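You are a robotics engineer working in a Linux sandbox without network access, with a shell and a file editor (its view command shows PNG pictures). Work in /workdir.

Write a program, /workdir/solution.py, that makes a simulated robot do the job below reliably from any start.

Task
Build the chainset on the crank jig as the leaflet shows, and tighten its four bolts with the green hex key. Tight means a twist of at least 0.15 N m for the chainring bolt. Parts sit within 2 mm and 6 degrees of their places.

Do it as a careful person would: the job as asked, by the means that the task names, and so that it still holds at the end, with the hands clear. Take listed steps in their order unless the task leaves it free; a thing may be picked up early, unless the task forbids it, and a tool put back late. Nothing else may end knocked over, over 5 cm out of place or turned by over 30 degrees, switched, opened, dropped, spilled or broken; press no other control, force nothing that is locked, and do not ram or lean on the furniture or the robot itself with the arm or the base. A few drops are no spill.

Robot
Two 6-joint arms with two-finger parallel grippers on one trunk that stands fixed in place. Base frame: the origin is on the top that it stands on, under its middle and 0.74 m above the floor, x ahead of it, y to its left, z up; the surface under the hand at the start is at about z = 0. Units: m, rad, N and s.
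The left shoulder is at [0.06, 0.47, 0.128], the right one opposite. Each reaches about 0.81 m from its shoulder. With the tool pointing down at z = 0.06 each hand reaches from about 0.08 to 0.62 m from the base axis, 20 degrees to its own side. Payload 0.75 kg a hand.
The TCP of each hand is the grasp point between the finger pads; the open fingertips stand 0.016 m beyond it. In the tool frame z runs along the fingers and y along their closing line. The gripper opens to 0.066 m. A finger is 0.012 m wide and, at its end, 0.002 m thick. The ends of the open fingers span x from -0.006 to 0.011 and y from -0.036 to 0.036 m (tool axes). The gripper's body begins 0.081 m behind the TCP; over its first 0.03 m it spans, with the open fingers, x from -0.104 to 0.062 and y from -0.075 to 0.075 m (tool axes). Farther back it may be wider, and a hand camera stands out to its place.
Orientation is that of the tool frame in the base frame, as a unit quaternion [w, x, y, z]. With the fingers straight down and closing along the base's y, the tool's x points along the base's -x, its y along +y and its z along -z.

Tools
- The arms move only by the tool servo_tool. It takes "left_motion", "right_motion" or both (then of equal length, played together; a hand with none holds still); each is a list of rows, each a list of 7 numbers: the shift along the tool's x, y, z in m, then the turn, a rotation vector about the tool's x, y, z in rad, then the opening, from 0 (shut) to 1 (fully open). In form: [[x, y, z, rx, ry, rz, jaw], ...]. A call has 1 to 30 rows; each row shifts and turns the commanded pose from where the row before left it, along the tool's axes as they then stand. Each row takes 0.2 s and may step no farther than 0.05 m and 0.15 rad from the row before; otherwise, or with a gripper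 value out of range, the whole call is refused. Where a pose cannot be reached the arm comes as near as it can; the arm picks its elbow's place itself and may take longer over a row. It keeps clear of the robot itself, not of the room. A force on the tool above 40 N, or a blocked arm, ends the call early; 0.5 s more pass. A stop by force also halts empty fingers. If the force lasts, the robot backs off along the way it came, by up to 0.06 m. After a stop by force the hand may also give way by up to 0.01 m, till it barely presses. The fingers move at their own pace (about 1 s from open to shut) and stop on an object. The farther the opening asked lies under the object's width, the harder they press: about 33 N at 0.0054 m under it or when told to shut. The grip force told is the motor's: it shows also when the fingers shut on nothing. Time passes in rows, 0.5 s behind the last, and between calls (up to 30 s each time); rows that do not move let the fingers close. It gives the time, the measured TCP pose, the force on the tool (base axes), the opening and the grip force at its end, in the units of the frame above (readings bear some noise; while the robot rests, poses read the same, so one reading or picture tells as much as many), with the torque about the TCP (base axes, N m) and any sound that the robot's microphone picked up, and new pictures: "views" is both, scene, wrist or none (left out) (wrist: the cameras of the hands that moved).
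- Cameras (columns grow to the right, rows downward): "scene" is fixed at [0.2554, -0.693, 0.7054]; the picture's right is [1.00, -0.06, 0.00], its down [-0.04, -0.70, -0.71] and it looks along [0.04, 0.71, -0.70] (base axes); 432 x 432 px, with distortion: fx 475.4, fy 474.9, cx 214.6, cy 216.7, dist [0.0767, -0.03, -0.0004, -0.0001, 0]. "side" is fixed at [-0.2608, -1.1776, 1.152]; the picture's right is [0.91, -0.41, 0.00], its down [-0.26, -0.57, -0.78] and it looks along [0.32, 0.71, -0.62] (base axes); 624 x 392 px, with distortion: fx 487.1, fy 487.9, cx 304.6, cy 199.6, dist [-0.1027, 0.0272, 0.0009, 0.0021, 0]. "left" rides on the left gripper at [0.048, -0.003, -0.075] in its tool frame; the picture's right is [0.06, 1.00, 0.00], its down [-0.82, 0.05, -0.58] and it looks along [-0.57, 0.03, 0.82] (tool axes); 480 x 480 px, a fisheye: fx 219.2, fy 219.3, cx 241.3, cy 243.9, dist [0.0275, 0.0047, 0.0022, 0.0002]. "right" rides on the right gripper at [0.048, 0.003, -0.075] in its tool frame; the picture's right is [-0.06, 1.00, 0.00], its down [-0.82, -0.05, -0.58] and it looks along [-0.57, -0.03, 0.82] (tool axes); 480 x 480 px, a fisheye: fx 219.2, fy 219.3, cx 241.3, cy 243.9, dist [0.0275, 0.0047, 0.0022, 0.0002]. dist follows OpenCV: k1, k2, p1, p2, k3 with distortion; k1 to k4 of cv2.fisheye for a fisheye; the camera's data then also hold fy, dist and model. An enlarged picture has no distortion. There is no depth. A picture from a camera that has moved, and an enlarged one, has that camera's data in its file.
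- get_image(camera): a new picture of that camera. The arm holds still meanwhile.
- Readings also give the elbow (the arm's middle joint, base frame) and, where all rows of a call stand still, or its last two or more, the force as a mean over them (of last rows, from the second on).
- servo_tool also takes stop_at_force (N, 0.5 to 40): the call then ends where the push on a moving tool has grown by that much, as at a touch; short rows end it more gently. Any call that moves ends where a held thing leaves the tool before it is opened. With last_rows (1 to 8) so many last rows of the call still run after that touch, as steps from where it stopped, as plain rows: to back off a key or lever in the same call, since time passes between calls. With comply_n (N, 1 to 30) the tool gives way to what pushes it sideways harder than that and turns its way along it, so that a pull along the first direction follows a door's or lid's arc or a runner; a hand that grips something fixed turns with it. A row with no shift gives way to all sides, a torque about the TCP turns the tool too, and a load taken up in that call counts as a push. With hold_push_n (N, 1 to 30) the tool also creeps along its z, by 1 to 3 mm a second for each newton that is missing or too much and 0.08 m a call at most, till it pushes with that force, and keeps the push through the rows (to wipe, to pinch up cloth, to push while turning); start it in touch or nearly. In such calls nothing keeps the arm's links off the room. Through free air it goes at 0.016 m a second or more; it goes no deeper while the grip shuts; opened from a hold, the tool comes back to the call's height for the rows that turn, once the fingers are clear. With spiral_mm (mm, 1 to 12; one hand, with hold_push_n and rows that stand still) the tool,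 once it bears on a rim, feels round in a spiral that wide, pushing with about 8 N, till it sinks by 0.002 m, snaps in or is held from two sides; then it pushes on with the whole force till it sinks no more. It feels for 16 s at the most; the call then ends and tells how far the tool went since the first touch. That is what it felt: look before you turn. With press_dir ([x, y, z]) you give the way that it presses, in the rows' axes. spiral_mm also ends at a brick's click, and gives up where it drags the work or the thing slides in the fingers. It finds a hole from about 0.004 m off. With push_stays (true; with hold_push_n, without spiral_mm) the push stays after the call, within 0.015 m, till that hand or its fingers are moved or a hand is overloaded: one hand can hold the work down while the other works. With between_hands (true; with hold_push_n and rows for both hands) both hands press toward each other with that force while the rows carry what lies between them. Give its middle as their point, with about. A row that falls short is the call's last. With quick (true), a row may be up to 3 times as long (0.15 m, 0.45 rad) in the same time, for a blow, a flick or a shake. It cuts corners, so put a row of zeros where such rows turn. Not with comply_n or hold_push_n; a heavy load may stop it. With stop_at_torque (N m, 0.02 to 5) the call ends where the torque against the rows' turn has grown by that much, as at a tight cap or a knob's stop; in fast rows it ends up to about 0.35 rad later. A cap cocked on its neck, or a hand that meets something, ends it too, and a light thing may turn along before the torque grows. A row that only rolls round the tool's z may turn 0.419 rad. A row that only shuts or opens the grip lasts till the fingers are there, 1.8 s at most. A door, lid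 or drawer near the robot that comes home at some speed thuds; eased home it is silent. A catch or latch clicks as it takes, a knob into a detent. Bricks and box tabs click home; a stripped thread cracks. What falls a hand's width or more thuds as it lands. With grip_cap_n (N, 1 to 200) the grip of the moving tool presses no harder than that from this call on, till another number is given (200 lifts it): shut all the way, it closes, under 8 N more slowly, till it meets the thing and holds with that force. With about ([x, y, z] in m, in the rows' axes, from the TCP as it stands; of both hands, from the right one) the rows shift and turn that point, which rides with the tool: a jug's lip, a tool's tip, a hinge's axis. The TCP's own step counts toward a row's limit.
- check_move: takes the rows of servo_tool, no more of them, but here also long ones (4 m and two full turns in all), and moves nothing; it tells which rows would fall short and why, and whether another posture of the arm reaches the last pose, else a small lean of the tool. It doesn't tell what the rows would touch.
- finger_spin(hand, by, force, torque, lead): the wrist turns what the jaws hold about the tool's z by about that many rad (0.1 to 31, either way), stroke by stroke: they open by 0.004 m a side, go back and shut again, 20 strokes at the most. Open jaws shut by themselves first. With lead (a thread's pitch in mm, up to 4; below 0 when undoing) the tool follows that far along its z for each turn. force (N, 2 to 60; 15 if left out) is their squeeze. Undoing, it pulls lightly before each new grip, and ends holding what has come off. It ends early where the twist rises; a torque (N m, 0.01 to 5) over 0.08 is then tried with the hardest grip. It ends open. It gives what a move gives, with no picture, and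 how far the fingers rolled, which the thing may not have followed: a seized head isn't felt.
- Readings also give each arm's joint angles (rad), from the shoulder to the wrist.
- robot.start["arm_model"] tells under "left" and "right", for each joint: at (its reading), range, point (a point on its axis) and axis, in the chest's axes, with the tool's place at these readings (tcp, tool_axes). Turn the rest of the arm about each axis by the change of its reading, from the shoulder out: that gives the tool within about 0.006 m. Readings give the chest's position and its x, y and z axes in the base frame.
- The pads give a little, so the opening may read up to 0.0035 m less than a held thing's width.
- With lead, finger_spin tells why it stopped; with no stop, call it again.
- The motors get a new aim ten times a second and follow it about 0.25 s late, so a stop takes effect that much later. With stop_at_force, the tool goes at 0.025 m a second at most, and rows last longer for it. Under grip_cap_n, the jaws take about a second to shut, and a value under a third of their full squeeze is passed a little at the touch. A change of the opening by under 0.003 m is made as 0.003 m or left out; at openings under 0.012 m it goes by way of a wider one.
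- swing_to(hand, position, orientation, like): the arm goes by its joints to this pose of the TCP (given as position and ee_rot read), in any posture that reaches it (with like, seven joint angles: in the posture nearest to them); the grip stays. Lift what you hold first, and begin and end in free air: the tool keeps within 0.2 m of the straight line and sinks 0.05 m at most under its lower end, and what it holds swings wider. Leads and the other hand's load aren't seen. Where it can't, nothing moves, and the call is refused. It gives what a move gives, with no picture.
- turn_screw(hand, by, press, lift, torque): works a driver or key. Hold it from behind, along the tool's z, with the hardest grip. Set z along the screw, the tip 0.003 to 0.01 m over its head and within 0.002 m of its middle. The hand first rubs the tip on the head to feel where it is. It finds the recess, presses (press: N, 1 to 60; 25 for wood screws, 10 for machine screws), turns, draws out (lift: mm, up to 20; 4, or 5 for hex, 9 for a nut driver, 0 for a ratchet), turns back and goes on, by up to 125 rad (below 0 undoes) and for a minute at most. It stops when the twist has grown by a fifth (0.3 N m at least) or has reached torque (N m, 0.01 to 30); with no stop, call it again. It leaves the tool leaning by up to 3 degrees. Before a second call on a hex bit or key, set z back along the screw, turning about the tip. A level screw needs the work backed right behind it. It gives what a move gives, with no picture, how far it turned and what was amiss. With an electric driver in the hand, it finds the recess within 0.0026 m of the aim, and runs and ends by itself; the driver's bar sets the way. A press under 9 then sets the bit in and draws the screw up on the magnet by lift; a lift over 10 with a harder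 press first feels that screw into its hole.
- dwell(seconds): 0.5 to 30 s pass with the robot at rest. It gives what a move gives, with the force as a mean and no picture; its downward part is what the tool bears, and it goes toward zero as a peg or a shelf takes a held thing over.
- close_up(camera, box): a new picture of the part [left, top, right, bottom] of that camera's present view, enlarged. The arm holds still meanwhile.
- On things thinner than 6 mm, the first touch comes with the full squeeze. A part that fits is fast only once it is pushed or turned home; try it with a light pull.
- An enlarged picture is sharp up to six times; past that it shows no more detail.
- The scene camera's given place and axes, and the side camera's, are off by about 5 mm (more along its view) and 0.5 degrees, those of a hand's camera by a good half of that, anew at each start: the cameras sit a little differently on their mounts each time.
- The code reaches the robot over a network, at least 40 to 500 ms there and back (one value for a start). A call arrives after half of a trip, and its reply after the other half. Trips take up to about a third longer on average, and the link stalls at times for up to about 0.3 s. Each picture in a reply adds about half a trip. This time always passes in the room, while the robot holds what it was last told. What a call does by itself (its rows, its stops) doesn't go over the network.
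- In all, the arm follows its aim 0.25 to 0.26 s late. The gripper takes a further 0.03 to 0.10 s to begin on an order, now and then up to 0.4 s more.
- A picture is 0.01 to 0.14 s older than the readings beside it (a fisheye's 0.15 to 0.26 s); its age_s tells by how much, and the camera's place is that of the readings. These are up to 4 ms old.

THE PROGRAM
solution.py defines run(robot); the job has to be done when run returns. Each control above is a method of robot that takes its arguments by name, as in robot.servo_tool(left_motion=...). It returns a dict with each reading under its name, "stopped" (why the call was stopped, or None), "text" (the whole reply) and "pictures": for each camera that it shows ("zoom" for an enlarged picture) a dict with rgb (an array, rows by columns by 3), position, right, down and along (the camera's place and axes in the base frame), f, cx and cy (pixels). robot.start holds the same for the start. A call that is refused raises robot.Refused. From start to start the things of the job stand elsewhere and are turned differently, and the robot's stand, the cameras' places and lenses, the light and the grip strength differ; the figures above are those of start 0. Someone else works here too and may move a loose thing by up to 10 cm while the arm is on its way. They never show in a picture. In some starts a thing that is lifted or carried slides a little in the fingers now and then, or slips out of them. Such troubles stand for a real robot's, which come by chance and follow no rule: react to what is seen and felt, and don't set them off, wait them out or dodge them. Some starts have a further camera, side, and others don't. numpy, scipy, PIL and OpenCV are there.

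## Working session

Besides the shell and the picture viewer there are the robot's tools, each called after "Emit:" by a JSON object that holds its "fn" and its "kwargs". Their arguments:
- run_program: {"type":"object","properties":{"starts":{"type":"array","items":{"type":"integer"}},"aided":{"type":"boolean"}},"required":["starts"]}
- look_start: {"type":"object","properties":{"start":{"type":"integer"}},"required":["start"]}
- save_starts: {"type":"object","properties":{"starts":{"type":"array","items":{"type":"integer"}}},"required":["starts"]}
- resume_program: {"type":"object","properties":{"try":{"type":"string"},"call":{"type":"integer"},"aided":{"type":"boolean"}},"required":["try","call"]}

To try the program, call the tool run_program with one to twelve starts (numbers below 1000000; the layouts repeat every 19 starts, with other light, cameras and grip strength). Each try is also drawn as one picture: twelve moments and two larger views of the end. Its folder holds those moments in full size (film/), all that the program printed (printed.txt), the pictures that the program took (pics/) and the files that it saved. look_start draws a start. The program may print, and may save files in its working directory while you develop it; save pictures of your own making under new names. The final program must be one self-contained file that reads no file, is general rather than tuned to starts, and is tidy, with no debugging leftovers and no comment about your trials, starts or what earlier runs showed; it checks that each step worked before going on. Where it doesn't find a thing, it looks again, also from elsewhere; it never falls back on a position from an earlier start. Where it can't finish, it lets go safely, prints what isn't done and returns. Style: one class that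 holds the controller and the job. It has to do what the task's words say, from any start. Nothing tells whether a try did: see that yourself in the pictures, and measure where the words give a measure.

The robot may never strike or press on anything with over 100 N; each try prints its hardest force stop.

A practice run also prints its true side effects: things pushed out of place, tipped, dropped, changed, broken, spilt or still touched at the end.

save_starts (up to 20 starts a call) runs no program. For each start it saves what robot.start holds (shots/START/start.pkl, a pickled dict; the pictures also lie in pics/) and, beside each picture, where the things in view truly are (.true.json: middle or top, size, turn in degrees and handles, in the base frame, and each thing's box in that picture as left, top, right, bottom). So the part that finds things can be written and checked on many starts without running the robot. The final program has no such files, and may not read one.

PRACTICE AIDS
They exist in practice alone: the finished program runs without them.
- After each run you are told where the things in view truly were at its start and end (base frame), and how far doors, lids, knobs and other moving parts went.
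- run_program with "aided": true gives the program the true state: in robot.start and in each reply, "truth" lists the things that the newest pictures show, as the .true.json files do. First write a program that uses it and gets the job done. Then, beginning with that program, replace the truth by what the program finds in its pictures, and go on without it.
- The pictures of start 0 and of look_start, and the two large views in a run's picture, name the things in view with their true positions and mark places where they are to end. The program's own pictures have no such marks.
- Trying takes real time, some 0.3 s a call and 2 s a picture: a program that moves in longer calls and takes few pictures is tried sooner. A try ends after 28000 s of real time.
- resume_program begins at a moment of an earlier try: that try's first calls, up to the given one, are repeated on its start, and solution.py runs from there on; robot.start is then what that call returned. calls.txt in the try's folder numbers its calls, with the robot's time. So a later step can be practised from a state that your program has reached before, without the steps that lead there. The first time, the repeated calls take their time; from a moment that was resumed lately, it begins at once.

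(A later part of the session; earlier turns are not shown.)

```bash
cd /workdir && ls && wc -l src/* && cat build.sh && cat src/a_geom.py src/b_parts.py
```

```text
build.sh
exp.py
pics
runs
shots
solution.py
src
start0
tools
  210 src/a_geom.py
  157 src/b_parts.py
  266 src/c_vision.py
  230 src/d_arm.py
  126 src/e_core.py
  242 src/f_look.py
  172 src/g_move.py
  230 src/h_handle.py
  127 src/i_bolts.py
   72 src/j_job.py
    2 src/z_run.py
 1834 total
#!/bin/sh
# usage: build.sh exp.py  (dev build) | build.sh (final build)
cd /workdir
if [ -n "$1" ]; then cat src/[a-y]_*.py tools/log.py "$1" > solution.py; else cat src/*.py > solution.py; fi
python3 -c "import ast;ast.parse(open('/workdir/solution.py').read())"
import functools
import itertools
from types import SimpleNamespace as Record

import cv2
import numpy as np
from scipy.linalg import block_diag
from scipy.spatial import ConvexHull
from scipy.spatial.distance import cdist
from scipy.spatial.transform import Rotation

# Lengths are in millimetres and angles in radians; a pose is a 4 x 4 matrix.
DEG = np.pi / 180
EX, EY, EZ = np.eye(3)


# ---------------------------------------------------------------- poses

def frame(shift=(0, 0, 0), turn=(0, 0, 0)):
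    pose = np.eye(4)
    pose[:3, :3] = cv2.Rodrigues(np.array(turn, float))[0]
    pose[:3, 3] = shift
    return pose


def at(x=0.0, y=0.0, z=0.0, yaw=0.0):
    return frame((x, y, z), (0, 0, yaw))


def about(point, yaw):
    """A turn about the z axis through a point."""
    return at(*point, yaw) @ frame(np.negative(point))


def nudge(six):
    return frame(six[:3], six[3:])


def six_of(pose):
    return np.r_[pose[:3, 3], Rotation.from_matrix(pose[:3, :3]).as_rotvec()]


def inv(pose):
    back = np.eye(4)
    back[:3, :3] = pose[:3, :3].T
    back[:3, 3] = -pose[:3, :3].T @ pose[:3, 3]
    return back


def apply(pose, points):
    return np.asarray(points) @ pose[:3, :3].T + pose[:3, 3]


def norm(v, axis=-1):
    return np.linalg.norm(v, axis=axis)


def unit(v):
    return v / (norm(v)[..., None] + 1e-12)


def wrap(angle, period=2 * np.pi):
    return (angle + period / 2) % period - period / 2


def apart(a, b, lever):
    """How far two poses differ, their turn counting as it moves the end of a lever."""
    return norm(six_of(inv(a) @ b) * np.repeat([1, lever], 3))


def bearing(vector):
    return np.arctan2(vector[1], vector[0])


def polar(radius, angle):
    return np.stack([radius * np.cos(angle), radius * np.sin(angle)], -1)


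# ---------------------------------------------------------------- shapes

def circle(radius, centre=(0, 0), hole=False, corners=48):
    outline = polar(radius, np.linspace(0, 2 * np.pi, corners, endpoint=False)) + centre
    return outline[::-1] if hole else outline


def oblong(x0, x1, y0, y1):
    return np.array([[x0, y0], [x1, y0], [x1, y1], [x0, y1]], float)


def rounded(x0, x1, y0, y1, radius):
    corners = oblong(x0 + radius, x1 - radius, y0 + radius, y1 - radius)
    return np.vstack([c + polar(radius, (k - 2 + np.linspace(0, 1, 7)) * np.pi / 2) for k, c in enumerate(corners)])


def mirrored(half):
    """An outline that is alike on both sides of the x axis, from its upper corners."""
    return np.vstack([np.multiply(half, (1, -1)), half[::-1]])


def turned(outline, angle):
    return np.asarray(outline, float) @ at(yaw=angle)[:2, :2].T


def prism(outlines, z0, z1, edges='top foot side', pitch=1.5, fillet=0.0, weight=1.0):
    """A solid between two heights; holes run clockwise. `edges` names those that pictures show."""
    corners = np.vstack(outlines)
    low, high = corners.min(0) - 0.5, corners.max(0) + 0.5
    cell = max(0.05, (high - low).max() / 1200)
    mask = np.zeros(np.ceil((high - low) / cell).astype(int)[::-1] + 1, np.uint8)
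    cv2.fillPoly(mask, [np.round((o - low) / cell * 16).astype(np.int32) for o in outlines], 1, shift=4)
    return Record(outlines=outlines, low=np.r_[low, z0], high=np.r_[high, z1], cell=cell, mask=mask,
                  edges=edges.split(), pitch=pitch, fillet=fillet, weight=weight)


def inside(solid, points):
    cells = np.rint((points[..., :2] - solid.low[:2]) / solid.cell).astype(int)
    rows, cols = solid.mask.shape
    hit = solid.mask[np.clip(cells[..., 1], 0, rows - 1), np.clip(cells[..., 0], 0, cols - 1)] > 0
    return hit & (points[..., 2] >= solid.low[2]) & (points[..., 2] <= solid.high[2])


def shape(solids, hulls=(), streaks=()):
    """A part made of prisms, and of convex hulls that only hide things; light glints along z at its `streaks`.

    A sample of its level edges holds: point, tangent, a probe just outside, weight,
    which way its flat face looks (+1 or -1), the wall's height, and the fillet.
    """
    rows = [np.zeros((0, 13))]
    for solid in solids:
        wall = solid.high[2] - solid.low[2] if {'top', 'foot'} <= set(solid.edges) else 1e9
        for outline in solid.outlines:
            steps = np.roll(outline, -1, 0) - outline
            run = np.r_[0, np.cumsum(norm(steps))]
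            count = max(16, int(run[-1] / solid.pitch))
            along = (np.arange(count) + 0.5) * run[-1] / count
            k = np.searchsorted(run, along) - 1
            tangent = np.c_[unit(steps[k]), np.zeros(count)]
            flat = np.c_[outline[k], np.zeros(count)] + tangent * (along - run[k])[:, None]
            outward = np.cross(tangent, EZ) * max(0.2, 1.5 * solid.cell)
            for name, z, up in (('top', solid.high[2], 1), ('foot', solid.low[2], -1)):
                if name in solid.edges:
                    points = flat + z * EZ
                    buried = np.any([inside(other, points + outward - 0.1 * up * EZ) for other in solids], 0)
                    traits = np.tile([solid.weight, up, wall, solid.fillet], (count, 1))
                    rows.append(np.c_[points, tangent, points + outward + 0.15 * EZ, traits][~buried])
    return Record(solids=solids, samples=np.vstack(rows), hulls=[ConvexHull(h).equations for h in hulls],
                  streaks=np.reshape(streaks, (-1, 3)))


def wires(segments, pitch=1.0):
    """A part that is only straight edges."""
    rows = []
    for a, b in np.array(segments, float):
        count = int(norm(b - a) / pitch)
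        points = a + (b - a) * ((np.arange(count) + 0.5) / count)[:, None]
        rows.append(np.c_[points, np.tile(unit(b - a), (count, 1)), points, np.tile([1, 0, 1e9, 0], (count, 1))])
    return Record(solids=[], samples=np.vstack(rows), hulls=[])


def edge_samples(part, eye, focal):
    """The edges that the part shows toward `eye`: point, tangent, probe and weight."""
    samples = part.samples[:, :10].copy()
    up, wall, fillet = part.samples[:, 10:].T
    outward, sight = np.cross(samples[:, 3:6], EZ), eye - samples[:, :3]
    frontal, overhead = np.sum(outward * sight, 1), up * sight[:, 2]
    contour = frontal * overhead < 0
    tangential = unit(np.c_[np.abs(overhead), np.abs(frontal)]) - 1
    samples[:, :3] += fillet[:, None] * (tangential[:, :1] * outward + (tangential[:, 1] * up)[:, None] * EZ)
    breadth = wall * (np.abs(frontal) + 1e-6) * focal / np.sum(sight ** 2, 1)
    narrow = (frontal > 0) & (breadth < 3.5)
    samples[narrow, 2] -= (up * wall)[narrow] / 2
    samples[narrow, 9] /= 1 + 0.5 * breadth[narrow] ** 2
    samples[(frontal > 0) & ~narrow, 9] *= 0.6
    rows = [samples[contour | (~narrow & (fillet < 0.6))]]
    for solid in part.solids:
        if 'side' not in solid.edges:
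            continue
        low, high = solid.low[2] + solid.fillet, solid.high[2] - solid.fillet
        count = max(2, int((high - low) / solid.pitch))
        heights = low + (np.arange(count) + 0.5) / count * (high - low)
        for outline in solid.outlines:
            steps = unit(np.roll(outline, -1, 0) - outline)
            normals = np.c_[steps[:, 1], -steps[:, 0]]
            facing = np.sum(normals * (eye[:2] - outline), 1) > 0
            for k in np.flatnonzero(facing != np.roll(facing, 1)):
                points = np.c_[np.tile(outline[k], (count, 1)), heights]
                offset = np.r_[unit(normals[k] + normals[k - 1]), 0] * max(0.25, 2 * solid.cell)
                rows.append(np.c_[points, np.tile(EZ, (count, 1)), points + offset, np.full(count, solid.weight)])
    return np.vstack(rows)


def blocked(part, eye, points):
    """Which points the part hides from `eye`; all in the part's frame."""
    rays = points - eye
    rays[np.abs(rays) < 1e-9] = 1e-9
    hidden = np.zeros(len(points), bool)
    for solid in part.solids:
        a, b = (solid.low - eye) / rays, (solid.high - eye) / rays
        enter, leave = np.maximum(np.minimum(a, b).max(1), 0), np.minimum(np.maximum(a, b).min(1), 1)
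        k = np.flatnonzero((enter < leave) & ~hidden)
        if len(k):
            t = enter[k, None] + (leave - enter)[k, None] * np.linspace(0.01, 0.99, 14)
            hidden[k] = inside(solid, eye + t[..., None] * rays[k, None]).any(1)
    for planes in part.hulls:
        rate = rays @ planes[:, :3].T + 1e-12
        t = -(planes[:, :3] @ eye + planes[:, 3]) / rate
        hidden |= np.where(rate < 0, t, 0).max(1) < np.where(rate > 0, t, 1).min(1).clip(max=1)
    return hidden


# ---------------------------------------------------------------- the kit

POST_ANGLES = np.array([45, 135, 225, 315]) * DEG
POSTS = polar(38.0, POST_ANGLES)
CRANK_LENGTH, POST_TOP, SPIDER_TOP = 165.0, 33.0, 16.0
BOARD_TOP, BORE = 12.0, 5.3
BOLT_HEAD, BOLT_SHANK, BOLT_RADIUS = 8.0, 10.0, 6.5
KEY_LENGTH, KEY_HANDLE = 103.0, 19.0
RIMS = {'guard': (61.8, 81.0), 'big': (59.0, 74.7), 'small': (45.5, 58.6)}
LARGE, ROUND = ('crank', *RIMS), ('spacer', 'bolt')
RIM_SPOTS = {'guard': (-20, 0, 20), 'big': (-20, 0, 20), 'small': (-90 / 7, 0, 90 / 7)}

# Places on the board: x runs along it from the guard's end, y toward the leaflet.
JIG_HUB = at(-35, -75, 38)
STANDS = {'crank': at(-75, 100, 20), 'guard': at(-265, 70, 24), 'big': at(225, 75, 24), 'small': at(-225, -96, 24)}
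PEGS = [at(195 + 36 * k, -62, 20) for k in range(4)]
KEY_STAND = at(345, -10, 12)
KEY_BLOCK_TOP = 46.8
RACK = np.array([249, -125, 24])
# Heights over the crank's foot; a bolt stands at its own before it is turned, and at BOLT_HOME when it is down.
STACK = {'guard': 16.0, 'big': 23.0, 'spacer': 26.0, 'small': 31.0, 'bolt': 31.0}
BOLT_HOME, PITCH = 24.2, 1.25


def board_shape():
    rack = [oblong(181.3, 316.7, -136.7, -113.3)] + [circle(4.1, (195 + 36 * k, -125), True) for k in range(4)]
    solids = [prism([oblong(-369.4, 369.4, -159.4, 159.4)], 0, BOARD_TOP, pitch=5, fillet=1.0),
              prism(rack, BOARD_TOP, 23.8),
              prism([oblong(-15.9, 15.9, -15.9, 15.9) + KEY_STAND[:2, 3]], BOARD_TOP, KEY_BLOCK_TOP),
              prism([oblong(-74.85, 154.85, -119.85, -30.15)], BOARD_TOP, 25.5, 'top foot', 3, fillet=0.7)]
    for name, offset, half in (('small', 24.35, 51), ('guard', 34.05, 71), ('big', 31.4, 65.7)):
        solids += [prism([oblong(-half, half, y - 2.8, y + 2.8) + STANDS[name][:2, 3]], BOARD_TOP, 23.6, pitch=3,
                         weight=0.5) for y in (-offset, offset)]
    solids += [prism([oblong(x - 4.5, x + 4.5, -24.8, 24.8) + STANDS['crank'][:2, 3]], BOARD_TOP, 19.8, pitch=3,
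                     weight=0.5) for x in (40.1, 135.1)]
    for peg in PEGS:
        solids += [prism([circle(7.18, peg[:2, 3])], BOARD_TOP, 20, weight=0.5),
                   prism([circle(3.62, peg[:2, 3])], 20, 22.7, 'top side', weight=0.3)]
    for x, shoulder in ((0, 14.7), (CRANK_LENGTH, 11.75)):
        centre = JIG_HUB[:2, 3] + (x, 0)
        solids += [prism([circle(shoulder, centre)], 25.5, 37.9), prism([circle(6.85, centre)], 37.9, 49.6, pitch=1),
                   prism([circle(4.83, centre)], 49.6, 52, 'top', 1)]
    return shape(solids)


def crank_shape():
    pedal = (CRANK_LENGTH, 0)
    solids = [prism([circle(16.6), circle(7.13, hole=True)], 0, 21.1),
              prism([circle(16.6), circle(8.13, hole=True)], 21.1, 21.8, 'top', 1),
              prism([circle(13.3, pedal), circle(7.13, pedal, True)], 0, 12.9),
              prism([mirrored([(12, 12.26), (155, 7.64)])], 1, 11, 'top foot', 3, weight=0.6),
              prism([mirrored([(12, 10.9), (155, 6.3)])], 11, 12, 'top', 3, weight=0.6)]
    for angle, post in zip(POST_ANGLES, POSTS):
        solids += [prism([turned(mirrored([(10, 10.3), (42.6, 8.05), (45.8, 4.9)]), angle)], 8.1, 15.3, 'top foot',
                         weight=0.4),
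                   prism([turned(mirrored([(10, 9.4), (42.6, 7.15), (44.9, 4.9)]), angle)], 15.3, SPIDER_TOP, 'top',
                         weight=0.4),
                   prism([circle(4.98, post)], SPIDER_TOP, POST_TOP - 0.5, 'foot side', 1),
                   prism([circle(4.4, post), circle(3.4, post, True)], POST_TOP - 0.5, POST_TOP, 'top', 0.5)]
    return shape(solids)


def ring_shape(rim, inner, boss=0.0):
    solids = [prism([rim, circle(inner, hole=True, corners=120)], 0, 3, 'top foot', 2)]
    lug = mirrored([(29.5, 4.9), (33.1, 9.5), (inner + 2, 9.5)])
    for angle, post in zip(POST_ANGLES, POSTS):
        solids.append(prism([turned(lug, angle), circle(BORE, post, True)], 0, 3, 'top foot', 0.8))
        if boss:
            solids.append(prism([circle(7.85, post), circle(BORE, post, True)], 3, 3 + boss, 'top', 0.8))
    return shape(solids)


def bolt_shape():
    top = BOLT_SHANK + BOLT_HEAD
    return shape([prism([circle(2.85)], 0, 1.2, 'foot', 0.5, weight=0.7),
                  prism([circle(3.8)], 1.2, BOLT_SHANK, 'foot side', 0.5, fillet=0.6, weight=0.5),
                  prism([circle(BOLT_RADIUS), circle(4.5, hole=True)], BOLT_SHANK, top, pitch=0.5, fillet=0.6),
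                  prism([circle(5.2), circle(3.85, hole=True)], top - 4, top, 'top', 0.5),
                  prism([circle(5.2)], BOLT_SHANK, top - 4, '')],
                 streaks=[(*spot, z) for spot in circle(BOLT_RADIUS, corners=120) for z in np.arange(11, 17.5, 0.8)])


def toothed(count, root, tip):
    along = np.array([0, 0.17, 0.27, 0.43, 0.57, 0.73, 0.83])
    rise = np.array([0, 0.13, 0.37, 1, 1, 0.37, 0.13])
    angles = (np.arange(count)[:, None] + along).ravel() * 2 * np.pi / count
    return polar(np.tile(root + rise * (tip - root), count), angles)


SHAPES = {
    'board': board_shape(),
    'crank': crank_shape(),
    'guard': ring_shape(circle(80.96, corners=120), 61.7, boss=4),
    'big': ring_shape(toothed(36, 68.88, 75.05), 58.95),
    'small': ring_shape(toothed(28, 52.8, 58.85), 45.5),
    'spacer': shape([prism([circle(8.25), circle(BORE, hole=True)], 0.3, 4.5, 'foot side', 0.7, weight=0.4),
                     prism([circle(8.15), circle(5.8, hole=True)], 4.5, 5, 'top', 0.7)]),
    'bolt': bolt_shape(),
    'key': shape([prism([circle(3.44, corners=6)], 0, 6, 'foot side', 0.25, fillet=0.2),
                  prism([circle(3.44, corners=6)], 6, KEY_LENGTH - KEY_HANDLE, 'side'),
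                  prism([rounded(-7.9, 7.9, -34.8, 34.8, 4.5)], KEY_LENGTH - KEY_HANDLE, KEY_LENGTH, fillet=4.5)]),
    'mast': shape([prism([circle(60)], 0, 75, ''), prism([circle(38)], 75, 600, '')]),
    'foot': shape([prism([circle(radius)], 0, top, '') for radius, top in ((105, 25), (75, 80), (55, 170))]),
}
MIDDLES = {'crank': (50, 0, 6), **dict.fromkeys(RIMS, (0, 0, 1.5)), 'spacer': (0, 0, 2.5), 'bolt': (0, 0, 11),
           'key': (0, 0, 60)}
# How each part can rest on a level surface, and the yaws (in degrees) that tell its looks apart.
RESTS = {'crank': [(at(-50), range(0, 360, 4))],
         **dict.fromkeys(RIMS, [(at(), range(0, 90, 5))]),
         'spacer': [(at(), [0]), (frame((-2.5, 0, 8.25), EY * np.pi / 2), range(0, 180, 10))],
         'bolt': [(frame((-11, 0, BOLT_RADIUS), EY * np.pi / 2), range(0, 360, 10)),
                  (frame((-10.4, 0, 2.8), EY * 71 * DEG), range(0, 360, 10)), (frame(18 * EZ, EX * np.pi), [0])],
         'key': [(frame((-60, 0, 3.2), EY * 87 * DEG), range(0, 360, 4))]}


def kind_of(name):
    return name.rstrip('0123456789')


def seats_of(kind, post=None):
    """The poses, alike by the part's symmetry, in which it belongs, each with a cost."""
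    if kind not in STACK:
        return [(JIG_HUB if kind == 'crank' else KEY_STAND, 0)]
    if post is None:
        return [(JIG_HUB @ at(z=STACK[kind], yaw=k * np.pi / 2), 0.3 * bool(k)) for k in range(4)]
    return [(JIG_HUB @ at(*POSTS[post], STACK[kind], yaw * DEG), 0) for yaw in range(0, 360, 10)]


def holds(kind, pose):
    """Where a part at this pose can be pinched: point, closing direction, width, depths of the tips, and cost."""
    if kind in ROUND:
        upright = abs(pose[2, 2]) > 0.7
        ways = [polar(1, a * DEG) for a in range(0, 180, 15)] if upright else [np.cross(EZ, pose[:3, 2])]
        if kind == 'spacer':
            return [(apply(pose, MIDDLES[kind]), way, 16.5, (3.5, 2.3), 0) for way in ways]
        found = [(apply(pose, (0, 0, BOLT_SHANK + BOLT_HEAD / 2)), way, 13, (5, 3.5), 0) for way in ways]
        return found + ([] if upright else [(apply(pose, (0, 0, 9)), pose[:3, 2], 18, (4,), 1.5)])
    if kind == 'crank':
        found = [((x, 0, 6), EY, 22.5, (8, 5.5), abs(x - 56) / 30) for x in (56, 70, 85)]
    else:
        inner, outer = RIMS[kind]
        found = [((*polar((inner + outer) / 2, a * DEG), 1.5), (*polar(1, a * DEG), 0), outer - inner, (5, 3, 1.4), 0.6)
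                 for a in np.ravel(np.arange(0, 360, 90)[:, None] + RIM_SPOTS[kind])]
        if kind != 'small':
            found += [((*polar(45, a), 1.5), (*polar(1, a + np.pi / 2), 0), 19, (5, 3, 1.4), 0) for a in POST_ANGLES]
    return [(apply(pose, point), pose[:3, :3] @ closing, *rest) for point, closing, *rest in found]


def grip_of(kind, pose, tool):
    """A part's pose in the tool's frame; a round part is taken as turned with its x axis away from the wrist."""
    if kind == 'spacer' and pose[:3, 2] @ tool[:3, 2] > 0:
        pose = pose @ frame(5 * EZ, EX * np.pi)
    if kind in ROUND:
        pose = pose @ at(yaw=bearing((inv(pose) @ tool)[:2, :3] @ (0.1, 0, 1)))
    return inv(tool) @ pose
```

```bash
cd /workdir && cat src/c_vision.py src/d_arm.py
```

```text
# ---------------------------------------------------------------- pictures

def view_of(picture):
    """A picture with its lens, the place that it is read to have, and its colour gradients."""
    pose = np.eye(4)
    axes = np.stack([picture[k] for k in ('right', 'down', 'along')], 1)
    pose[:3, :3] = Rotation.from_matrix(axes).as_matrix()
    pose[:3, 3] = np.array(picture['position']) * 1000
    rgb = np.asarray(picture['rgb'])
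    smooth = cv2.GaussianBlur(rgb.astype(np.float32), (0, 0), 1.0)
    light = cv2.blur(cv2.dilate(smooth, np.ones((7, 7))), (3, 3)) + np.float32(0.2 * np.percentile(smooth, 75) + 6)
    slopes = [cv2.Scharr(smooth, cv2.CV_32F, *order, scale=1 / 32) / light for order in ((1, 0), (0, 1))]
    grain = np.percentile(np.sqrt((slopes[0] ** 2 + slopes[1] ** 2).mean(2)), 35)
    return Record(rgb=rgb, read=pose, slopes=slopes, faint=0.006 + 2.0 * grain,
                  size=np.array(rgb.shape[1::-1]), centre=np.array([picture['cx'], picture['cy']]),
                  f=np.array([picture['f'], picture.get('fy', picture['f'])]),
                  lens=picture.get('model'), dist=picture.get('dist'))


def project(view, points):
    """Pixels of points given in the camera's frame."""
    if view.lens == 'fisheye':
        off = norm(points[..., :2]) + 1e-9
        angle = np.arctan2(off, points[..., 2])
        bent = angle * np.polyval([*view.dist[3::-1], 1], angle ** 2)
        return view.centre + view.f * points[..., :2] * (bent / off)[..., None]
    flat = points[..., :2] / np.maximum(points[..., 2:], 1e-3)
    if view.lens == 'radial':
        r2 = np.minimum(np.sum(flat ** 2, -1, keepdims=True), 1.0)
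        flat = flat * (1 + view.dist[0] * r2 + view.dist[1] * r2 ** 2)
    return view.centre + view.f * flat


def in_picture(view, points, margin=3):
    pixels = project(view, points)
    ahead = points[..., 2] > (0.45 if view.lens == 'fisheye' else 0.1) * norm(points)
    return ahead & np.all((pixels > margin) & (pixels < view.size - 1 - margin), -1)


def lookup(image, pixels):
    maps = np.asarray(pixels, np.float32)
    return cv2.remap(image, maps[..., 0], maps[..., 1], cv2.INTER_LINEAR, borderMode=cv2.BORDER_CONSTANT)


def piece(name, pose):
    """A named part at a pose; a number at the name's end tells parts of one kind apart."""
    return Record(name=name, shape=SHAPES[kind_of(name)], pose=pose)


def outline(name, pose):
    return apply(pose, SHAPES[kind_of(name)].samples[::4, :3])


def shifted(pieces, motion):
    return [Record(name=p.name, shape=p.shape, pose=motion @ p.pose) for p in pieces]


def hidden_by(pieces, points, margin=0.0):
    """Which points the pieces hide; all in the camera's frame."""
    hidden = np.zeros(len(points), bool)
    for p in pieces:
        back = inv(p.pose)
        hidden[~hidden] = blocked(p.shape, back[:3, 3], apply(back, (points - margin * unit(points))[~hidden]))
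    return hidden


def seen_edges(view, pieces, screens):
    """Point, tangent, weight and piece's number of the edge samples in sight; all in the camera's frame."""
    rows = [np.zeros((0, 8))]
    for k, p in enumerate(pieces):
        samples = edge_samples(p.shape, inv(p.pose)[:3, 3], view.f[0])
        samples = samples[in_picture(view, apply(p.pose, samples[:, :3]))]
        samples = samples[~hidden_by([p], apply(p.pose, samples[:, 6:9]))]
        others = [other for other in pieces + screens if other is not p]
        samples = samples[~hidden_by(others, apply(p.pose, samples[:, 6:9]), 1.2)]
        rows.append(np.c_[apply(p.pose, samples[:, :3]), samples[:, 3:6] @ p.pose[:3, :3].T, samples[:, 9],
                          np.full(len(samples), k)])
    return np.vstack(rows)


def edge_pixels(view, edges, motion, x):
    """Pixels and normals of edge samples moved by `motion(x)`, and the pixels' derivatives by x."""
    pixels = project(view, apply(motion(x), edges[:, :3]))
    tangents = unit(project(view, apply(motion(x), edges[:, :3] + 0.01 * edges[:, 3:6])) - pixels)
    slopes = [(project(view, apply(motion(x + 1e-3 * step), edges[:, :3])) - pixels) / 1e-3 for step in np.eye(6)]
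    return pixels, np.c_[tangents[:, 1], -tangents[:, 0]], np.stack(slopes, -1), edges[:, 6]


def edge_peaks(view, pixels, normals, reach):
    """Offsets along each normal at which the picture has an edge, and how clear each is (0 to 1)."""
    steps = np.arange(-reach - 1, reach + 2)
    tangents = np.c_[-normals[:, 1], normals[:, 0]]
    line = pixels[:, None] + steps[None, :, None] * normals[:, None]
    gx, gy = (sum(lookup(slope, line + side * tangents[:, None]) for side in (-1.2, 0, 1.2)) / 3
              for slope in view.slopes)
    across, along = (np.sqrt(((gx * v[:, :1, None] + gy * v[:, 1:, None]) ** 2).mean(2)) for v in (normals, tangents))
    before, here, after = across[:, :-2], across[:, 1:-1], across[:, 2:]
    offsets = steps[1:-1] + np.clip(0.5 * (after - before) / np.maximum(2 * here - before - after, 1e-9), -0.5, 0.5)
    clear = here ** 2 / (here ** 2 + view.faint ** 2 + 6 * along[:, 1:-1] ** 2)
    return offsets, np.where((here >= before) & (here > after), clear ** 2, 0)


def rough_fits(view, pixels, normals, slopes, weights, count):
    """Best few values of the unknowns (unit normal priors) by a coarse-to-fine search."""
    pick = np.linspace(0, len(pixels) - 1, min(len(pixels), 260)).astype(int)
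    pixels, normals, slopes, weights = pixels[pick], normals[pick], slopes[pick], weights[pick]
    _, spread, modes = np.linalg.svd(slopes.reshape(-1, slopes.shape[2]) / np.sqrt(len(pick)), full_matrices=False)
    moves = slopes @ modes.T
    gx, gy = view.slopes
    xx, yy, xy = (gx * gx).mean(2), (gy * gy).mean(2), (gx * gy).mean(2)
    field = np.dstack([xx - yy, 2 * xy]) / (xx + yy + 4 * view.faint ** 2)[..., None]
    doubled = np.c_[normals[:, 0] ** 2 - normals[:, 1] ** 2, 2 * normals[:, 0] * normals[:, 1]]
    doubled *= (weights / weights.sum())[:, None]
    step = 2.0
    while np.prod(2 * np.floor(3 * spread / step) + 1) > 6000:
        step *= 1.25
    spans = [np.arange(-n, n + 1) * step / s for s, n in zip(spread + 1e-9, np.floor(3 * spread / step))]
    tries = np.array(list(itertools.product(*spans)))
    while True:
        tries = tries[norm(tries) < 4.5]
        blurred = cv2.GaussianBlur(field.astype(np.float32), (0, 0), 0.5 * step)
        spots = pixels + np.einsum('nij,tj->tni', moves, tries, optimize=True)
        scores = np.einsum('tni,ni->t', lookup(blurred, spots), doubled)
        order = np.argsort(-scores * np.exp(-0.012 * np.sum(tries ** 2, 1)))[:400]
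        best = []
        for k in order:
            if len(best) < 14 and all(norm((tries[k] - b) * spread) > 1.2 * step for b in best):
                best.append(tries[k])
        if step <= 2.0:
            return [b @ modes for b in best[:count]]
        step = max(step / 1.8, 2.0)
        spans = [[-step / s, 0, step / s] if 3 * s > step and k < 5 else [0] for k, s in enumerate(spread)]
        tries = (np.array(best)[:, None] + np.array(list(itertools.product(*spans)))).reshape(-1, len(spread))


def polish(view, pixels, normals, slopes, weights, x, widths):
    """Draws edge samples, linearised at `x`, to the picture's edges."""
    rows = np.einsum('ni,nij->nj', normals, slopes)
    offsets, clear = edge_peaks(view, pixels, normals, int(2.5 * widths[0]) + 2)
    share = weights / (1 + weights.sum() / 120)
    guess = x
    for width in widths:
        near = clear * np.exp(-0.5 * ((offsets - (rows @ (guess - x))[:, None]) / width) ** 2)
        total = near.sum(1)
        aim = (near * offsets).sum(1) / (total + 1e-12)
        trust = share * total / (total + 0.15) / (0.35 * width + 0.25) ** 2
        information = rows.T @ (rows * trust[:, None]) + np.eye(len(x))
        guess = np.linalg.solve(information, rows.T @ (trust * (aim + rows @ x)))
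    near = clear * np.exp(-0.5 * ((offsets - (rows @ (guess - x))[:, None]) / 1.2) ** 2)
    return guess, information, near.max(1)


def match(view, pieces, screens, pivot, prior):
    """Moves the pieces, as one body, till their edges lie on the picture's.

    Poses are in the camera's frame; `prior` is the covariance of the shift and turn in the pivot's frame.
    The result holds that step, its covariance, the motion, and the share of the edges that were met.
    """
    root = np.linalg.cholesky(prior)

    def motion(x):
        return pivot @ nudge(root @ x) @ inv(pivot)

    x = np.zeros(6)
    for stage, widths in enumerate(((3, 2.5, 2, 1.6, 1.3), (2, 1.6, 1.3, 1, 1), (1.2, 1, 0.8, 0.8, 0.8))):
        edges = seen_edges(view, shifted(pieces, motion(x)), screens)
        if len(edges) < 12:
            return Record(step=np.zeros(6), cov=prior, motion=np.eye(4), score=0.0, count=0, strain=0.0, scores={})
        back = inv(motion(x))
        edges[:, :3], edges[:, 3:6] = apply(back, edges[:, :3]), edges[:, 3:6] @ back[:3, :3].T
        starts = [x] if stage else rough_fits(view, *edge_pixels(view, edges, motion, x), 6) + [x]
        trials = [polish(view, *edge_pixels(view, edges, motion, start), start, widths) for start in starts]
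        x, information, hits = max(trials, key=lambda t: (t[2] @ edges[:, 6]) * np.exp(-0.004 * t[0] @ t[0]))
    owned = {p.name: edges[:, 7] == k for k, p in enumerate(pieces)}
    return Record(step=root @ x, cov=root @ np.linalg.inv(information) @ root.T, motion=motion(x), count=len(edges),
                  score=np.average(hits, weights=edges[:, 6]), strain=norm(x),
                  scores={name: hits[own].mean() for name, own in owned.items() if own.sum() > 10})


def edge_field(view, pixels, shown):
    """Across which way (as a doubled angle) the colours change, in a picture that is laid out on a grid."""
    spacing = np.median(norm(np.array(np.gradient(pixels, axis=(0, 1)))).min(0)[shown])
    tones = np.log(lookup(cv2.GaussianBlur(view.rgb.astype(np.float32), (0, 0), max(0.8, 0.45 * spacing)), pixels) + 12)
    tones = 3 * tones - 2 * tones.mean(2, keepdims=True)
    east, north = (cv2.Scharr(tones, cv2.CV_32F, *order, scale=1 / 32) for order in ((1, 0), (0, 1)))
    clear = cv2.erode(shown.astype(np.float32), np.ones((5, 5))) / ((east ** 2 + north ** 2).mean(2) + 0.015 ** 2)
    return [cv2.GaussianBlur(part.mean(2) * clear, (0, 0), 0.6) for part in (east ** 2 - north ** 2, 2 * east * north)]


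def edge_pattern(pieces, sight, focal, cell):
    """The edge field that pieces about the origin would leave on the plane z = 0 when seen from `sight`."""
    rows = []
    for p in pieces:
        eye, streaks = apply(inv(p.pose), sight), p.shape.streaks
        streaks = streaks[unit(streaks * (1, 1, 0)) @ unit(eye) > 0.4]
        samples = edge_samples(p.shape, eye, focal)
        samples = samples[~blocked(p.shape, eye, samples[:, 6:9])]
        rows += [np.c_[apply(p.pose, streaks), np.tile([*p.pose[:3, 2], 0.4], (len(streaks), 1))],
                 np.c_[apply(p.pose, samples[:, :3]), samples[:, 3:6] @ p.pose[:3, :3].T, np.ones(len(samples))]]
    rows = np.vstack(rows)
    spots, tangents = ((v - v[:, 2:] * sight / sight[2])[:, :2] for v in (rows[:, :3], rows[:, 3:6]))
    spots = np.rint(spots / cell).astype(int)
    half = np.abs(spots).max()
    pattern = np.zeros((2 * half + 1, 2 * half + 1, 2), np.float32)
    pattern[spots[:, 1] + half, spots[:, 0] + half] = -polar(rows[:, 6], 2 * bearing(tangents.T))
    return pattern / norm(pattern).sum()


def level_grid(middle, span, cell):
    ticks = np.arange(-span, span + cell, cell)
    return np.dstack([*np.meshgrid(ticks, ticks), np.zeros((len(ticks),) * 2)]) + middle


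def sweep(view, camera, pieces, screens, grid, poses, count):
    """Likely places of a group of pieces that has one of the poses, shifted to anywhere on a level grid.

    `camera` and the screens are in the grid's frame. Gives the best few (score, pose).
    """
    seen = apply(inv(camera), grid)
    middle, cell, coarse = grid.mean((0, 1)), grid[0, 1, 0] - grid[0, 0, 0], seen[::2, ::2]
    covered = hidden_by(shifted(screens, inv(camera)), coarse.reshape(-1, 3)).reshape(coarse.shape[:2])
    shown = in_picture(view, seen) & (cv2.resize(covered.astype(np.uint8), seen.shape[:2]) == 0)
    if not shown.any():
        return []
    field, peaks = edge_field(view, project(view, seen), shown), []
    for pose in poses:
        pattern = edge_pattern(shifted(pieces, at(z=-middle[2]) @ pose), camera[:3, 3] - middle, view.f[0], cell)
        scores = sum(cv2.filter2D(field[k], -1, pattern[..., k], borderType=cv2.BORDER_CONSTANT) for k in (0, 1))
        tops = np.argwhere((scores == cv2.dilate(scores, np.ones((7, 7)))) & (scores > 0.5 * scores.max()))
        tops = sorted(tops, key=lambda top: -scores[top[0], top[1]])[:count]
        peaks += [(scores[row, col], at(*grid[row, col, :2]) @ pose) for row, col in tops]
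    best = []
    for score, pose in sorted(peaks, key=lambda peak: -peak[0]):
        if len(best) < count and all(norm((pose - other)[:2, 3]) > 8 * cell for _, other in best):
            best.append((score, pose))
    return best


def specks(view, seen, heights, shown):
    """Small things that stand out from the surface that they lie on, as (row, column), the clearest first.

    `seen` is a level grid of points on the bench's surfaces (in the camera's frame), of which `shown` are in sight.
    """
    colours = np.log(lookup(cv2.GaussianBlur(view.rgb.astype(np.float32), (0, 0), 1), project(view, seen)) + 12)
    scores = np.zeros(heights.shape, np.float32)
    for level in np.unique(heights[shown]):
        own = cv2.erode((shown & (heights == level)).astype(np.float32), np.ones((3, 3)), iterations=2)
        if own.sum() < 150:
            continue

        def around(values, weights, width):
            blurred = cv2.GaussianBlur(np.dstack([values, np.ones_like(own)]) * weights[..., None], (0, 0), width)
            return blurred[..., :-1] / (blurred[..., -1:] + 1e-5)

        odd = np.zeros_like(own)
        for _ in range(2):
            change = colours - around(colours, own * (1.02 - odd) ** 2, 7)
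            light = change.mean(2)
            odd = (norm(change - light[..., None]) / 0.06) ** 2 + np.where(light > 0, light / 0.15, light / 0.6) ** 2
            odd = own * odd / (1 + odd)
        scores += own * (odd - around(odd, own, 10)[..., 0])
    scores = cv2.GaussianBlur(scores, (0, 0), 2.5)
    tops = np.argwhere((scores == cv2.dilate(scores, np.ones((15, 15)))) & (scores > 0.14))
    return sorted(tops, key=lambda top: -scores[top[0], top[1]])


# ---------------------------------------------------------------- arms

SHOULDER = {'left': np.array([60.0, 470.0, 128.0]), 'right': np.array([60.0, -470.0, 128.0])}
MIRROR = {'left': np.array([-1, 1, 1, -1, 1, -1]), 'right': np.ones(6)}
FULL_OPENING, ELBOW_LEFTMOST = 66.0, 490.0
UPPER_ARM, FOREARM, HAND = (59.55, 300.0), 300.0, 199.7
JOINT_LOW = np.array([-3.054, -1.815, 0.20, -3.054, -1.832, -3.054])
JOINT_HIGH = np.array([3.054, 1.221, 3.106, 3.054, 2.199, 3.054])
JOINT_AXES = np.array([EZ, EY, EY, EX, EY, EX])
LINKS = [np.eye(4), frame((UPPER_ARM[0], 0, UPPER_ARM[1]), (0, -np.pi / 2, 0)), at(FOREARM), np.eye(4), np.eye(4),
         frame((HAND, 0, 0), (0, np.pi / 2, 0))]


def chain(side, joints):
    """The frames that the six joints turn, and the tool's."""
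    pose, frames = frame(SHOULDER[side]), []
    for axis, angle, link in zip(JOINT_AXES, joints, LINKS):
        frames.append(pose @ frame(turn=axis * angle))
        pose = frames[-1] @ link
    return frames + [pose]


def forward(side, joints):
    return chain(side, joints)[-1]


def jacobian(side, joints):
    """Shift of the TCP and turn of the tool (base axes) for each joint."""
    *frames, tool = chain(side, joints)
    axes = np.array([f[:3, :3] @ axis for f, axis in zip(frames, JOINT_AXES)])
    return np.c_[np.cross(axes, tool[:3, 3] - np.array(frames)[:, :3, 3]), axes].T


def backward(side, tool):
    """Joint angles (elbow up, wrist bent down) for a tool pose, or None where it is too far."""
    wrist = tool[:3, 3] - HAND * tool[:3, 2] - SHOULDER[side]
    upper, span = np.hypot(*UPPER_ARM), norm(wrist)
    if not 120 < span < upper + FOREARM:
        return None
    slant = np.arctan2(*UPPER_ARM)
    lift = np.arccos((upper ** 2 + span ** 2 - FOREARM ** 2) / (2 * upper * span))
    bend = np.pi - np.arccos((upper ** 2 + FOREARM ** 2 - span ** 2) / (2 * upper * FOREARM))
    joints = [np.arctan2(wrist[1], wrist[0]), np.arccos(wrist[2] / span) - lift - slant, bend + slant]
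    forearm = frame(turn=EZ * joints[0]) @ frame(turn=EY * (joints[1] + joints[2] - np.pi / 2))
    m = forearm[:3, :3].T @ tool[:3, :3] @ LINKS[-1][:3, :3].T
    return np.array(joints + [np.arctan2(m[1, 0], -m[2, 0]), np.arccos(np.clip(m[0, 0], -1, 1)),
                              np.arctan2(m[0, 1], m[0, 2])])


def elbow_reach(joints):
    return UPPER_ARM[0] * np.cos(joints[1]) + UPPER_ARM[1] * np.sin(joints[1])


def leeway(side, joints):
    """How far the joints stay from their ends and from a stretched elbow or wrist (negative: out of reach)."""
    if joints is None:
        return -1.0
    elbow = SHOULDER[side][1] + np.sin(joints[0]) * elbow_reach(joints)
    return min((joints - JOINT_LOW).min(), (JOINT_HIGH - joints).min(), joints[2] - 0.4, joints[4] - 0.2,
               (ELBOW_LEFTMOST - elbow) / 100)


def lead(joints, way):
    """How far the motors' aims lie from joints that are moving each way: by their friction, and by their sag."""
    lever = elbow_reach(joints) + 0.5 * FOREARM * np.sin(joints[1] + joints[2])
    return 1e-3 * (np.array([2.4, 8.2 + 0.0385 * lever, 7.3, 3.4, 3.8, 3.5]) * way - [0, 6.2 + 0.0535 * lever, 6, 0, 0, 0])


def hand_pose(point, heading, lean=0.0):
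    """Tool pose at a point: its camera faces along `heading`, and its wrist leans that way by `lean`."""
    return at(*point, heading) @ frame(turn=(0, np.pi + lean, 0))


def adjoint(pose):
    """Carries a small shift and turn out of a frame that has this pose."""
    turn = pose[:3, :3]
    return np.block([[turn, np.cross(pose[:3, 3], turn.T).T], [np.zeros((3, 3)), turn]])


def read_pose(reply, side):
    w, *vector = reply[side + '_ee_rot']
    return frame(np.array(reply[side + '_position']) * 1000, Rotation.from_quat([*vector, w]).as_rotvec())


def read_joints(reply, side):
    """The joint readings, sharpened by the finer reading of the tool's place."""
    joints = np.delete(reply[side + '_joint angles'], 2) * MIRROR[side]
    read, reckoned = read_pose(reply, side), forward(side, joints)
    miss = np.r_[read[:3, 3] - reckoned[:3, 3], six_of(read @ inv(reckoned))[3:]]
    trust = np.repeat([1 / 0.1, 1 / 0.001], 3)
    rows = np.vstack([jacobian(side, joints) * trust[:, None], np.eye(6) / 0.0006])
    return joints + np.linalg.lstsq(rows, np.r_[miss * trust, np.zeros(6)], rcond=None)[0]


# ---------------------------------------------------------------- hands (in the tool's frame)

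TIP_Z, TIP_MIDDLE, TIP_HALF = 15.55, 3.2, 4.96
PADS = at(TIP_MIDDLE, 0, TIP_Z - 3)
HAND_BOXES = [((-22, 24), (-76, 76), (-105, -79)), ((-110, -30), (-24, 24), (-140, -88)),
              ((-32, 32), (-35, 35), (-225, -105)), ((24, 63), (-12, 12), (-88, -63))]
HAND_POINTS = np.vstack([list(itertools.product(*(np.linspace(*span, int(np.ptp(span) / 18) + 2) for span in box)))
                         for box in HAND_BOXES])
# The leans (in degrees) at which a part may be pinched, each with a cost.
LEANS = {**dict.fromkeys(LARGE, {0: 0, 15: 0.4, -15: 0.4, 25: 0.6, 35: 0.9, -30: 0.9}),
         'spacer': {30: 0, 35: 0.1, 38: 0.2, 20: 0.25, 10: 0.5, 0: 0.75, -45: 1, -55: 1, 50: 1.2},
         'bolt': {0: 0, 15: 0.1, -15: 0.1, 30: 0.2, -45: 0.2, -38: 0.3, -30: 0.5, 45: 1, 54: 1}}


def finger_section(back):
    """The spans in x and y of a finger, so far behind its tip; y counts from the half opening."""
    return ((TIP_MIDDLE - TIP_HALF - 0.345 * back, TIP_MIDDLE + TIP_HALF + 0.189 * back),
            (0.096 * back - 0.09, 1.5 + 0.465 * back))


def both_fingers(points, opening):
    return [(np.array(points) + EY * opening / 2) * (1, side, 1) for side in (1, -1)]


@functools.lru_cache(64)
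def finger_points(opening):
    points = [(x, y, TIP_Z - back) for back in (0, 2, 5, 9, 14, 20, 27, 35, 44, 54, 65, 78)
              for x, y in itertools.product(*(np.linspace(*span, n) for span, n in zip(finger_section(back), (5, 3))))]
    return np.vstack(both_fingers(points + list(itertools.product([31], (5, 17, 29), (-44, -60))), opening))


def finger_outline(opening):
    """The fingers' edges that their own camera sees against the bench."""
    ((far, near), (inner, outer)), ((far_up, near_up), (inner_up, outer_up)) = finger_section(0), finger_section(34)
    edges = [((far + 0.5, inner, TIP_Z), (near - 0.5, inner, TIP_Z)), ((far, inner, TIP_Z), (far_up, inner_up, TIP_Z - 34)),
             ((near, outer, TIP_Z), (near_up, outer_up, TIP_Z - 34))]
    return Record(name='fingers', shape=wires(np.vstack(both_fingers(edges, opening)), 0.7), pose=np.eye(4))


def finger_shade(opening, pad=0.8):
    """What the hand hides from a camera."""
    wedge = [(x, y, TIP_Z - back) for back in (-pad, 72)
             for x, y in itertools.product(*(np.add(span, (-pad, pad)) for span in finger_section(back)))]
    wedge += list(itertools.product((-27, 22), (7, 34), [-80]))
    knuckle = [(x, y, z) for x, z in ((19, -36), (30, -45), (32, -54), (29, -62), (19, -64)) for y in (4, 30)]
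    hulls = both_fingers(wedge, opening) + both_fingers(knuckle, opening)
    hulls += [list(itertools.product(*box)) for box in HAND_BOXES[:3]]
    return Record(name='hand', shape=shape([], hulls), pose=np.eye(4))


def pinch_pose(point, heading, lean, depth):
    """The tool's pose with the middle of its pads at a point and the lowest corner of its tips `depth` below."""
    back = max(0.3, (depth - TIP_HALF * abs(np.sin(lean))) / np.cos(lean))
    aside = np.sign(lean) * max(0.0, TIP_HALF - (depth - back * np.cos(lean)) / max(abs(np.sin(lean)), 1e-6))
    return hand_pose(point, heading, lean) @ at(aside - TIP_MIDDLE, 0, back - TIP_Z)


def way_out(tool):
    """The way that open fingers leave what lies between them."""
    return EZ if abs(tool[2, 1]) < 0.7 else -tool[:3, 2]


def hands_apart(tool, other):
    points = np.vstack([HAND_POINTS, finger_points(30)[::3]])
    return cdist(apply(tool, points), apply(other, points)).min()


def pinches(kind, pose, from_top=False):
    """The ways to take a part at this pose: the tool's pose, the width between the fingers, and a cost.

    The key is taken by an end of its handle or, `from_top`, in line with its shaft.
    """
    if kind == 'key' and from_top:
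        return [(pose @ at(z=KEY_LENGTH - 3, yaw=yaw * DEG) @ frame(turn=EX * np.pi), 16, 0) for yaw in (90, -90)]
    if kind == 'key':
        return [(pose @ at(yaw=end) @ at(0, 26, KEY_LENGTH - KEY_HANDLE / 2, slant * DEG) @ frame(turn=EX * np.pi / 2)
                 @ at(yaw=np.pi * (slant > 0)) @ at(-TIP_MIDDLE, 0, 4.5 - TIP_Z), KEY_HANDLE, abs(slant) / 100)
                for end, slant in itertools.product((0, np.pi), range(-90, 91, 10)) if abs(slant) >= 20]
    found = []
    for point, closing, width, depths, extra in holds(kind, pose):
        for flip, (lean, cost), depth in itertools.product((1, -1), LEANS[kind].items(), depths):
            tool = pinch_pose(point, bearing(closing) + flip * np.pi / 2, lean * DEG, depth)
            unseen = kind in LARGE and (inv(tool) @ pose)[0, 3] < -15
            found.append((tool, width, extra + cost + 0.4 * (depths[0] - depth) + 2 * unseen))
    return found


# ---------------------------------------------------------------- room on the bench

MAP_CORNER, MAP_SIZE = np.array([-700, -600]), np.array([1400, 1100])
LEAFLET_FOOT, LEAFLET_HALF = 172, 330


def terrain(pieces):
    """Heights of all that stands on the bench, a cell to the millimetre, widened by each of several margins."""
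    x, y = (np.arange(size) + corner for size, corner in zip(MAP_SIZE, MAP_CORNER))
    heights = np.outer(np.clip(2.2 * (y - LEAFLET_FOOT), 0, 280), np.abs(x) < LEAFLET_HALF).astype(np.float32)
    patches = []
    for p in pieces:
        for solid in p.shape.solids:
            rings = [[apply(p.pose, np.c_[o, np.full(len(o), z)]) for o in solid.outlines]
                     for z in (solid.low[2], solid.high[2])]
            corners = np.vstack(rings[0] + rings[1])
            flat = abs(p.pose[2, 2]) > 0.9
            outlines = rings[1] if flat else [cv2.convexHull(corners[:, :2].astype(np.float32))[:, 0]]
            patches.append((corners[:, 2].max(), [o[:, :2] for o in outlines]))
    drawn = np.zeros_like(heights)
    for top, outlines in sorted(patches, key=lambda patch: patch[0]):
        cv2.fillPoly(drawn, [np.rint((o - MAP_CORNER) * 16).astype(np.int32) for o in outlines], float(top), shift=4)
    return {margin: cv2.dilate(np.maximum(heights, drawn), cv2.getStructuringElement(cv2.MORPH_ELLIPSE, (2 * margin + 1,) * 2))
            for margin in (0, 2, 4, 10)}


def height_at(heights, points):
    cells = np.clip(np.rint(np.asarray(points)[..., :2] - MAP_CORNER).astype(int), 0, MAP_SIZE - 1)
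    return heights[cells[..., 1], cells[..., 0]]


def draped(heights, grid):
    return np.dstack([grid[..., :2], height_at(heights, grid)])


def headroom(heights, points):
    return (points[:, 2] - height_at(heights, points)).min()


def crowding(ground, tool, fingers):
    """A cost for how near the hand comes to other things; infinite where it would touch them."""
    body = headroom(ground[10], apply(tool, HAND_POINTS))
    points = apply(tool, fingers)
    if body < 5 or headroom(ground[0], points) < -0.5:
        return np.inf
    return max(0, 15 - body) / 10 + sum(cost for margin, cost in ((2, 1.5), (4, 0.5))
                                        if headroom(ground[margin], points) < -0.5)
```

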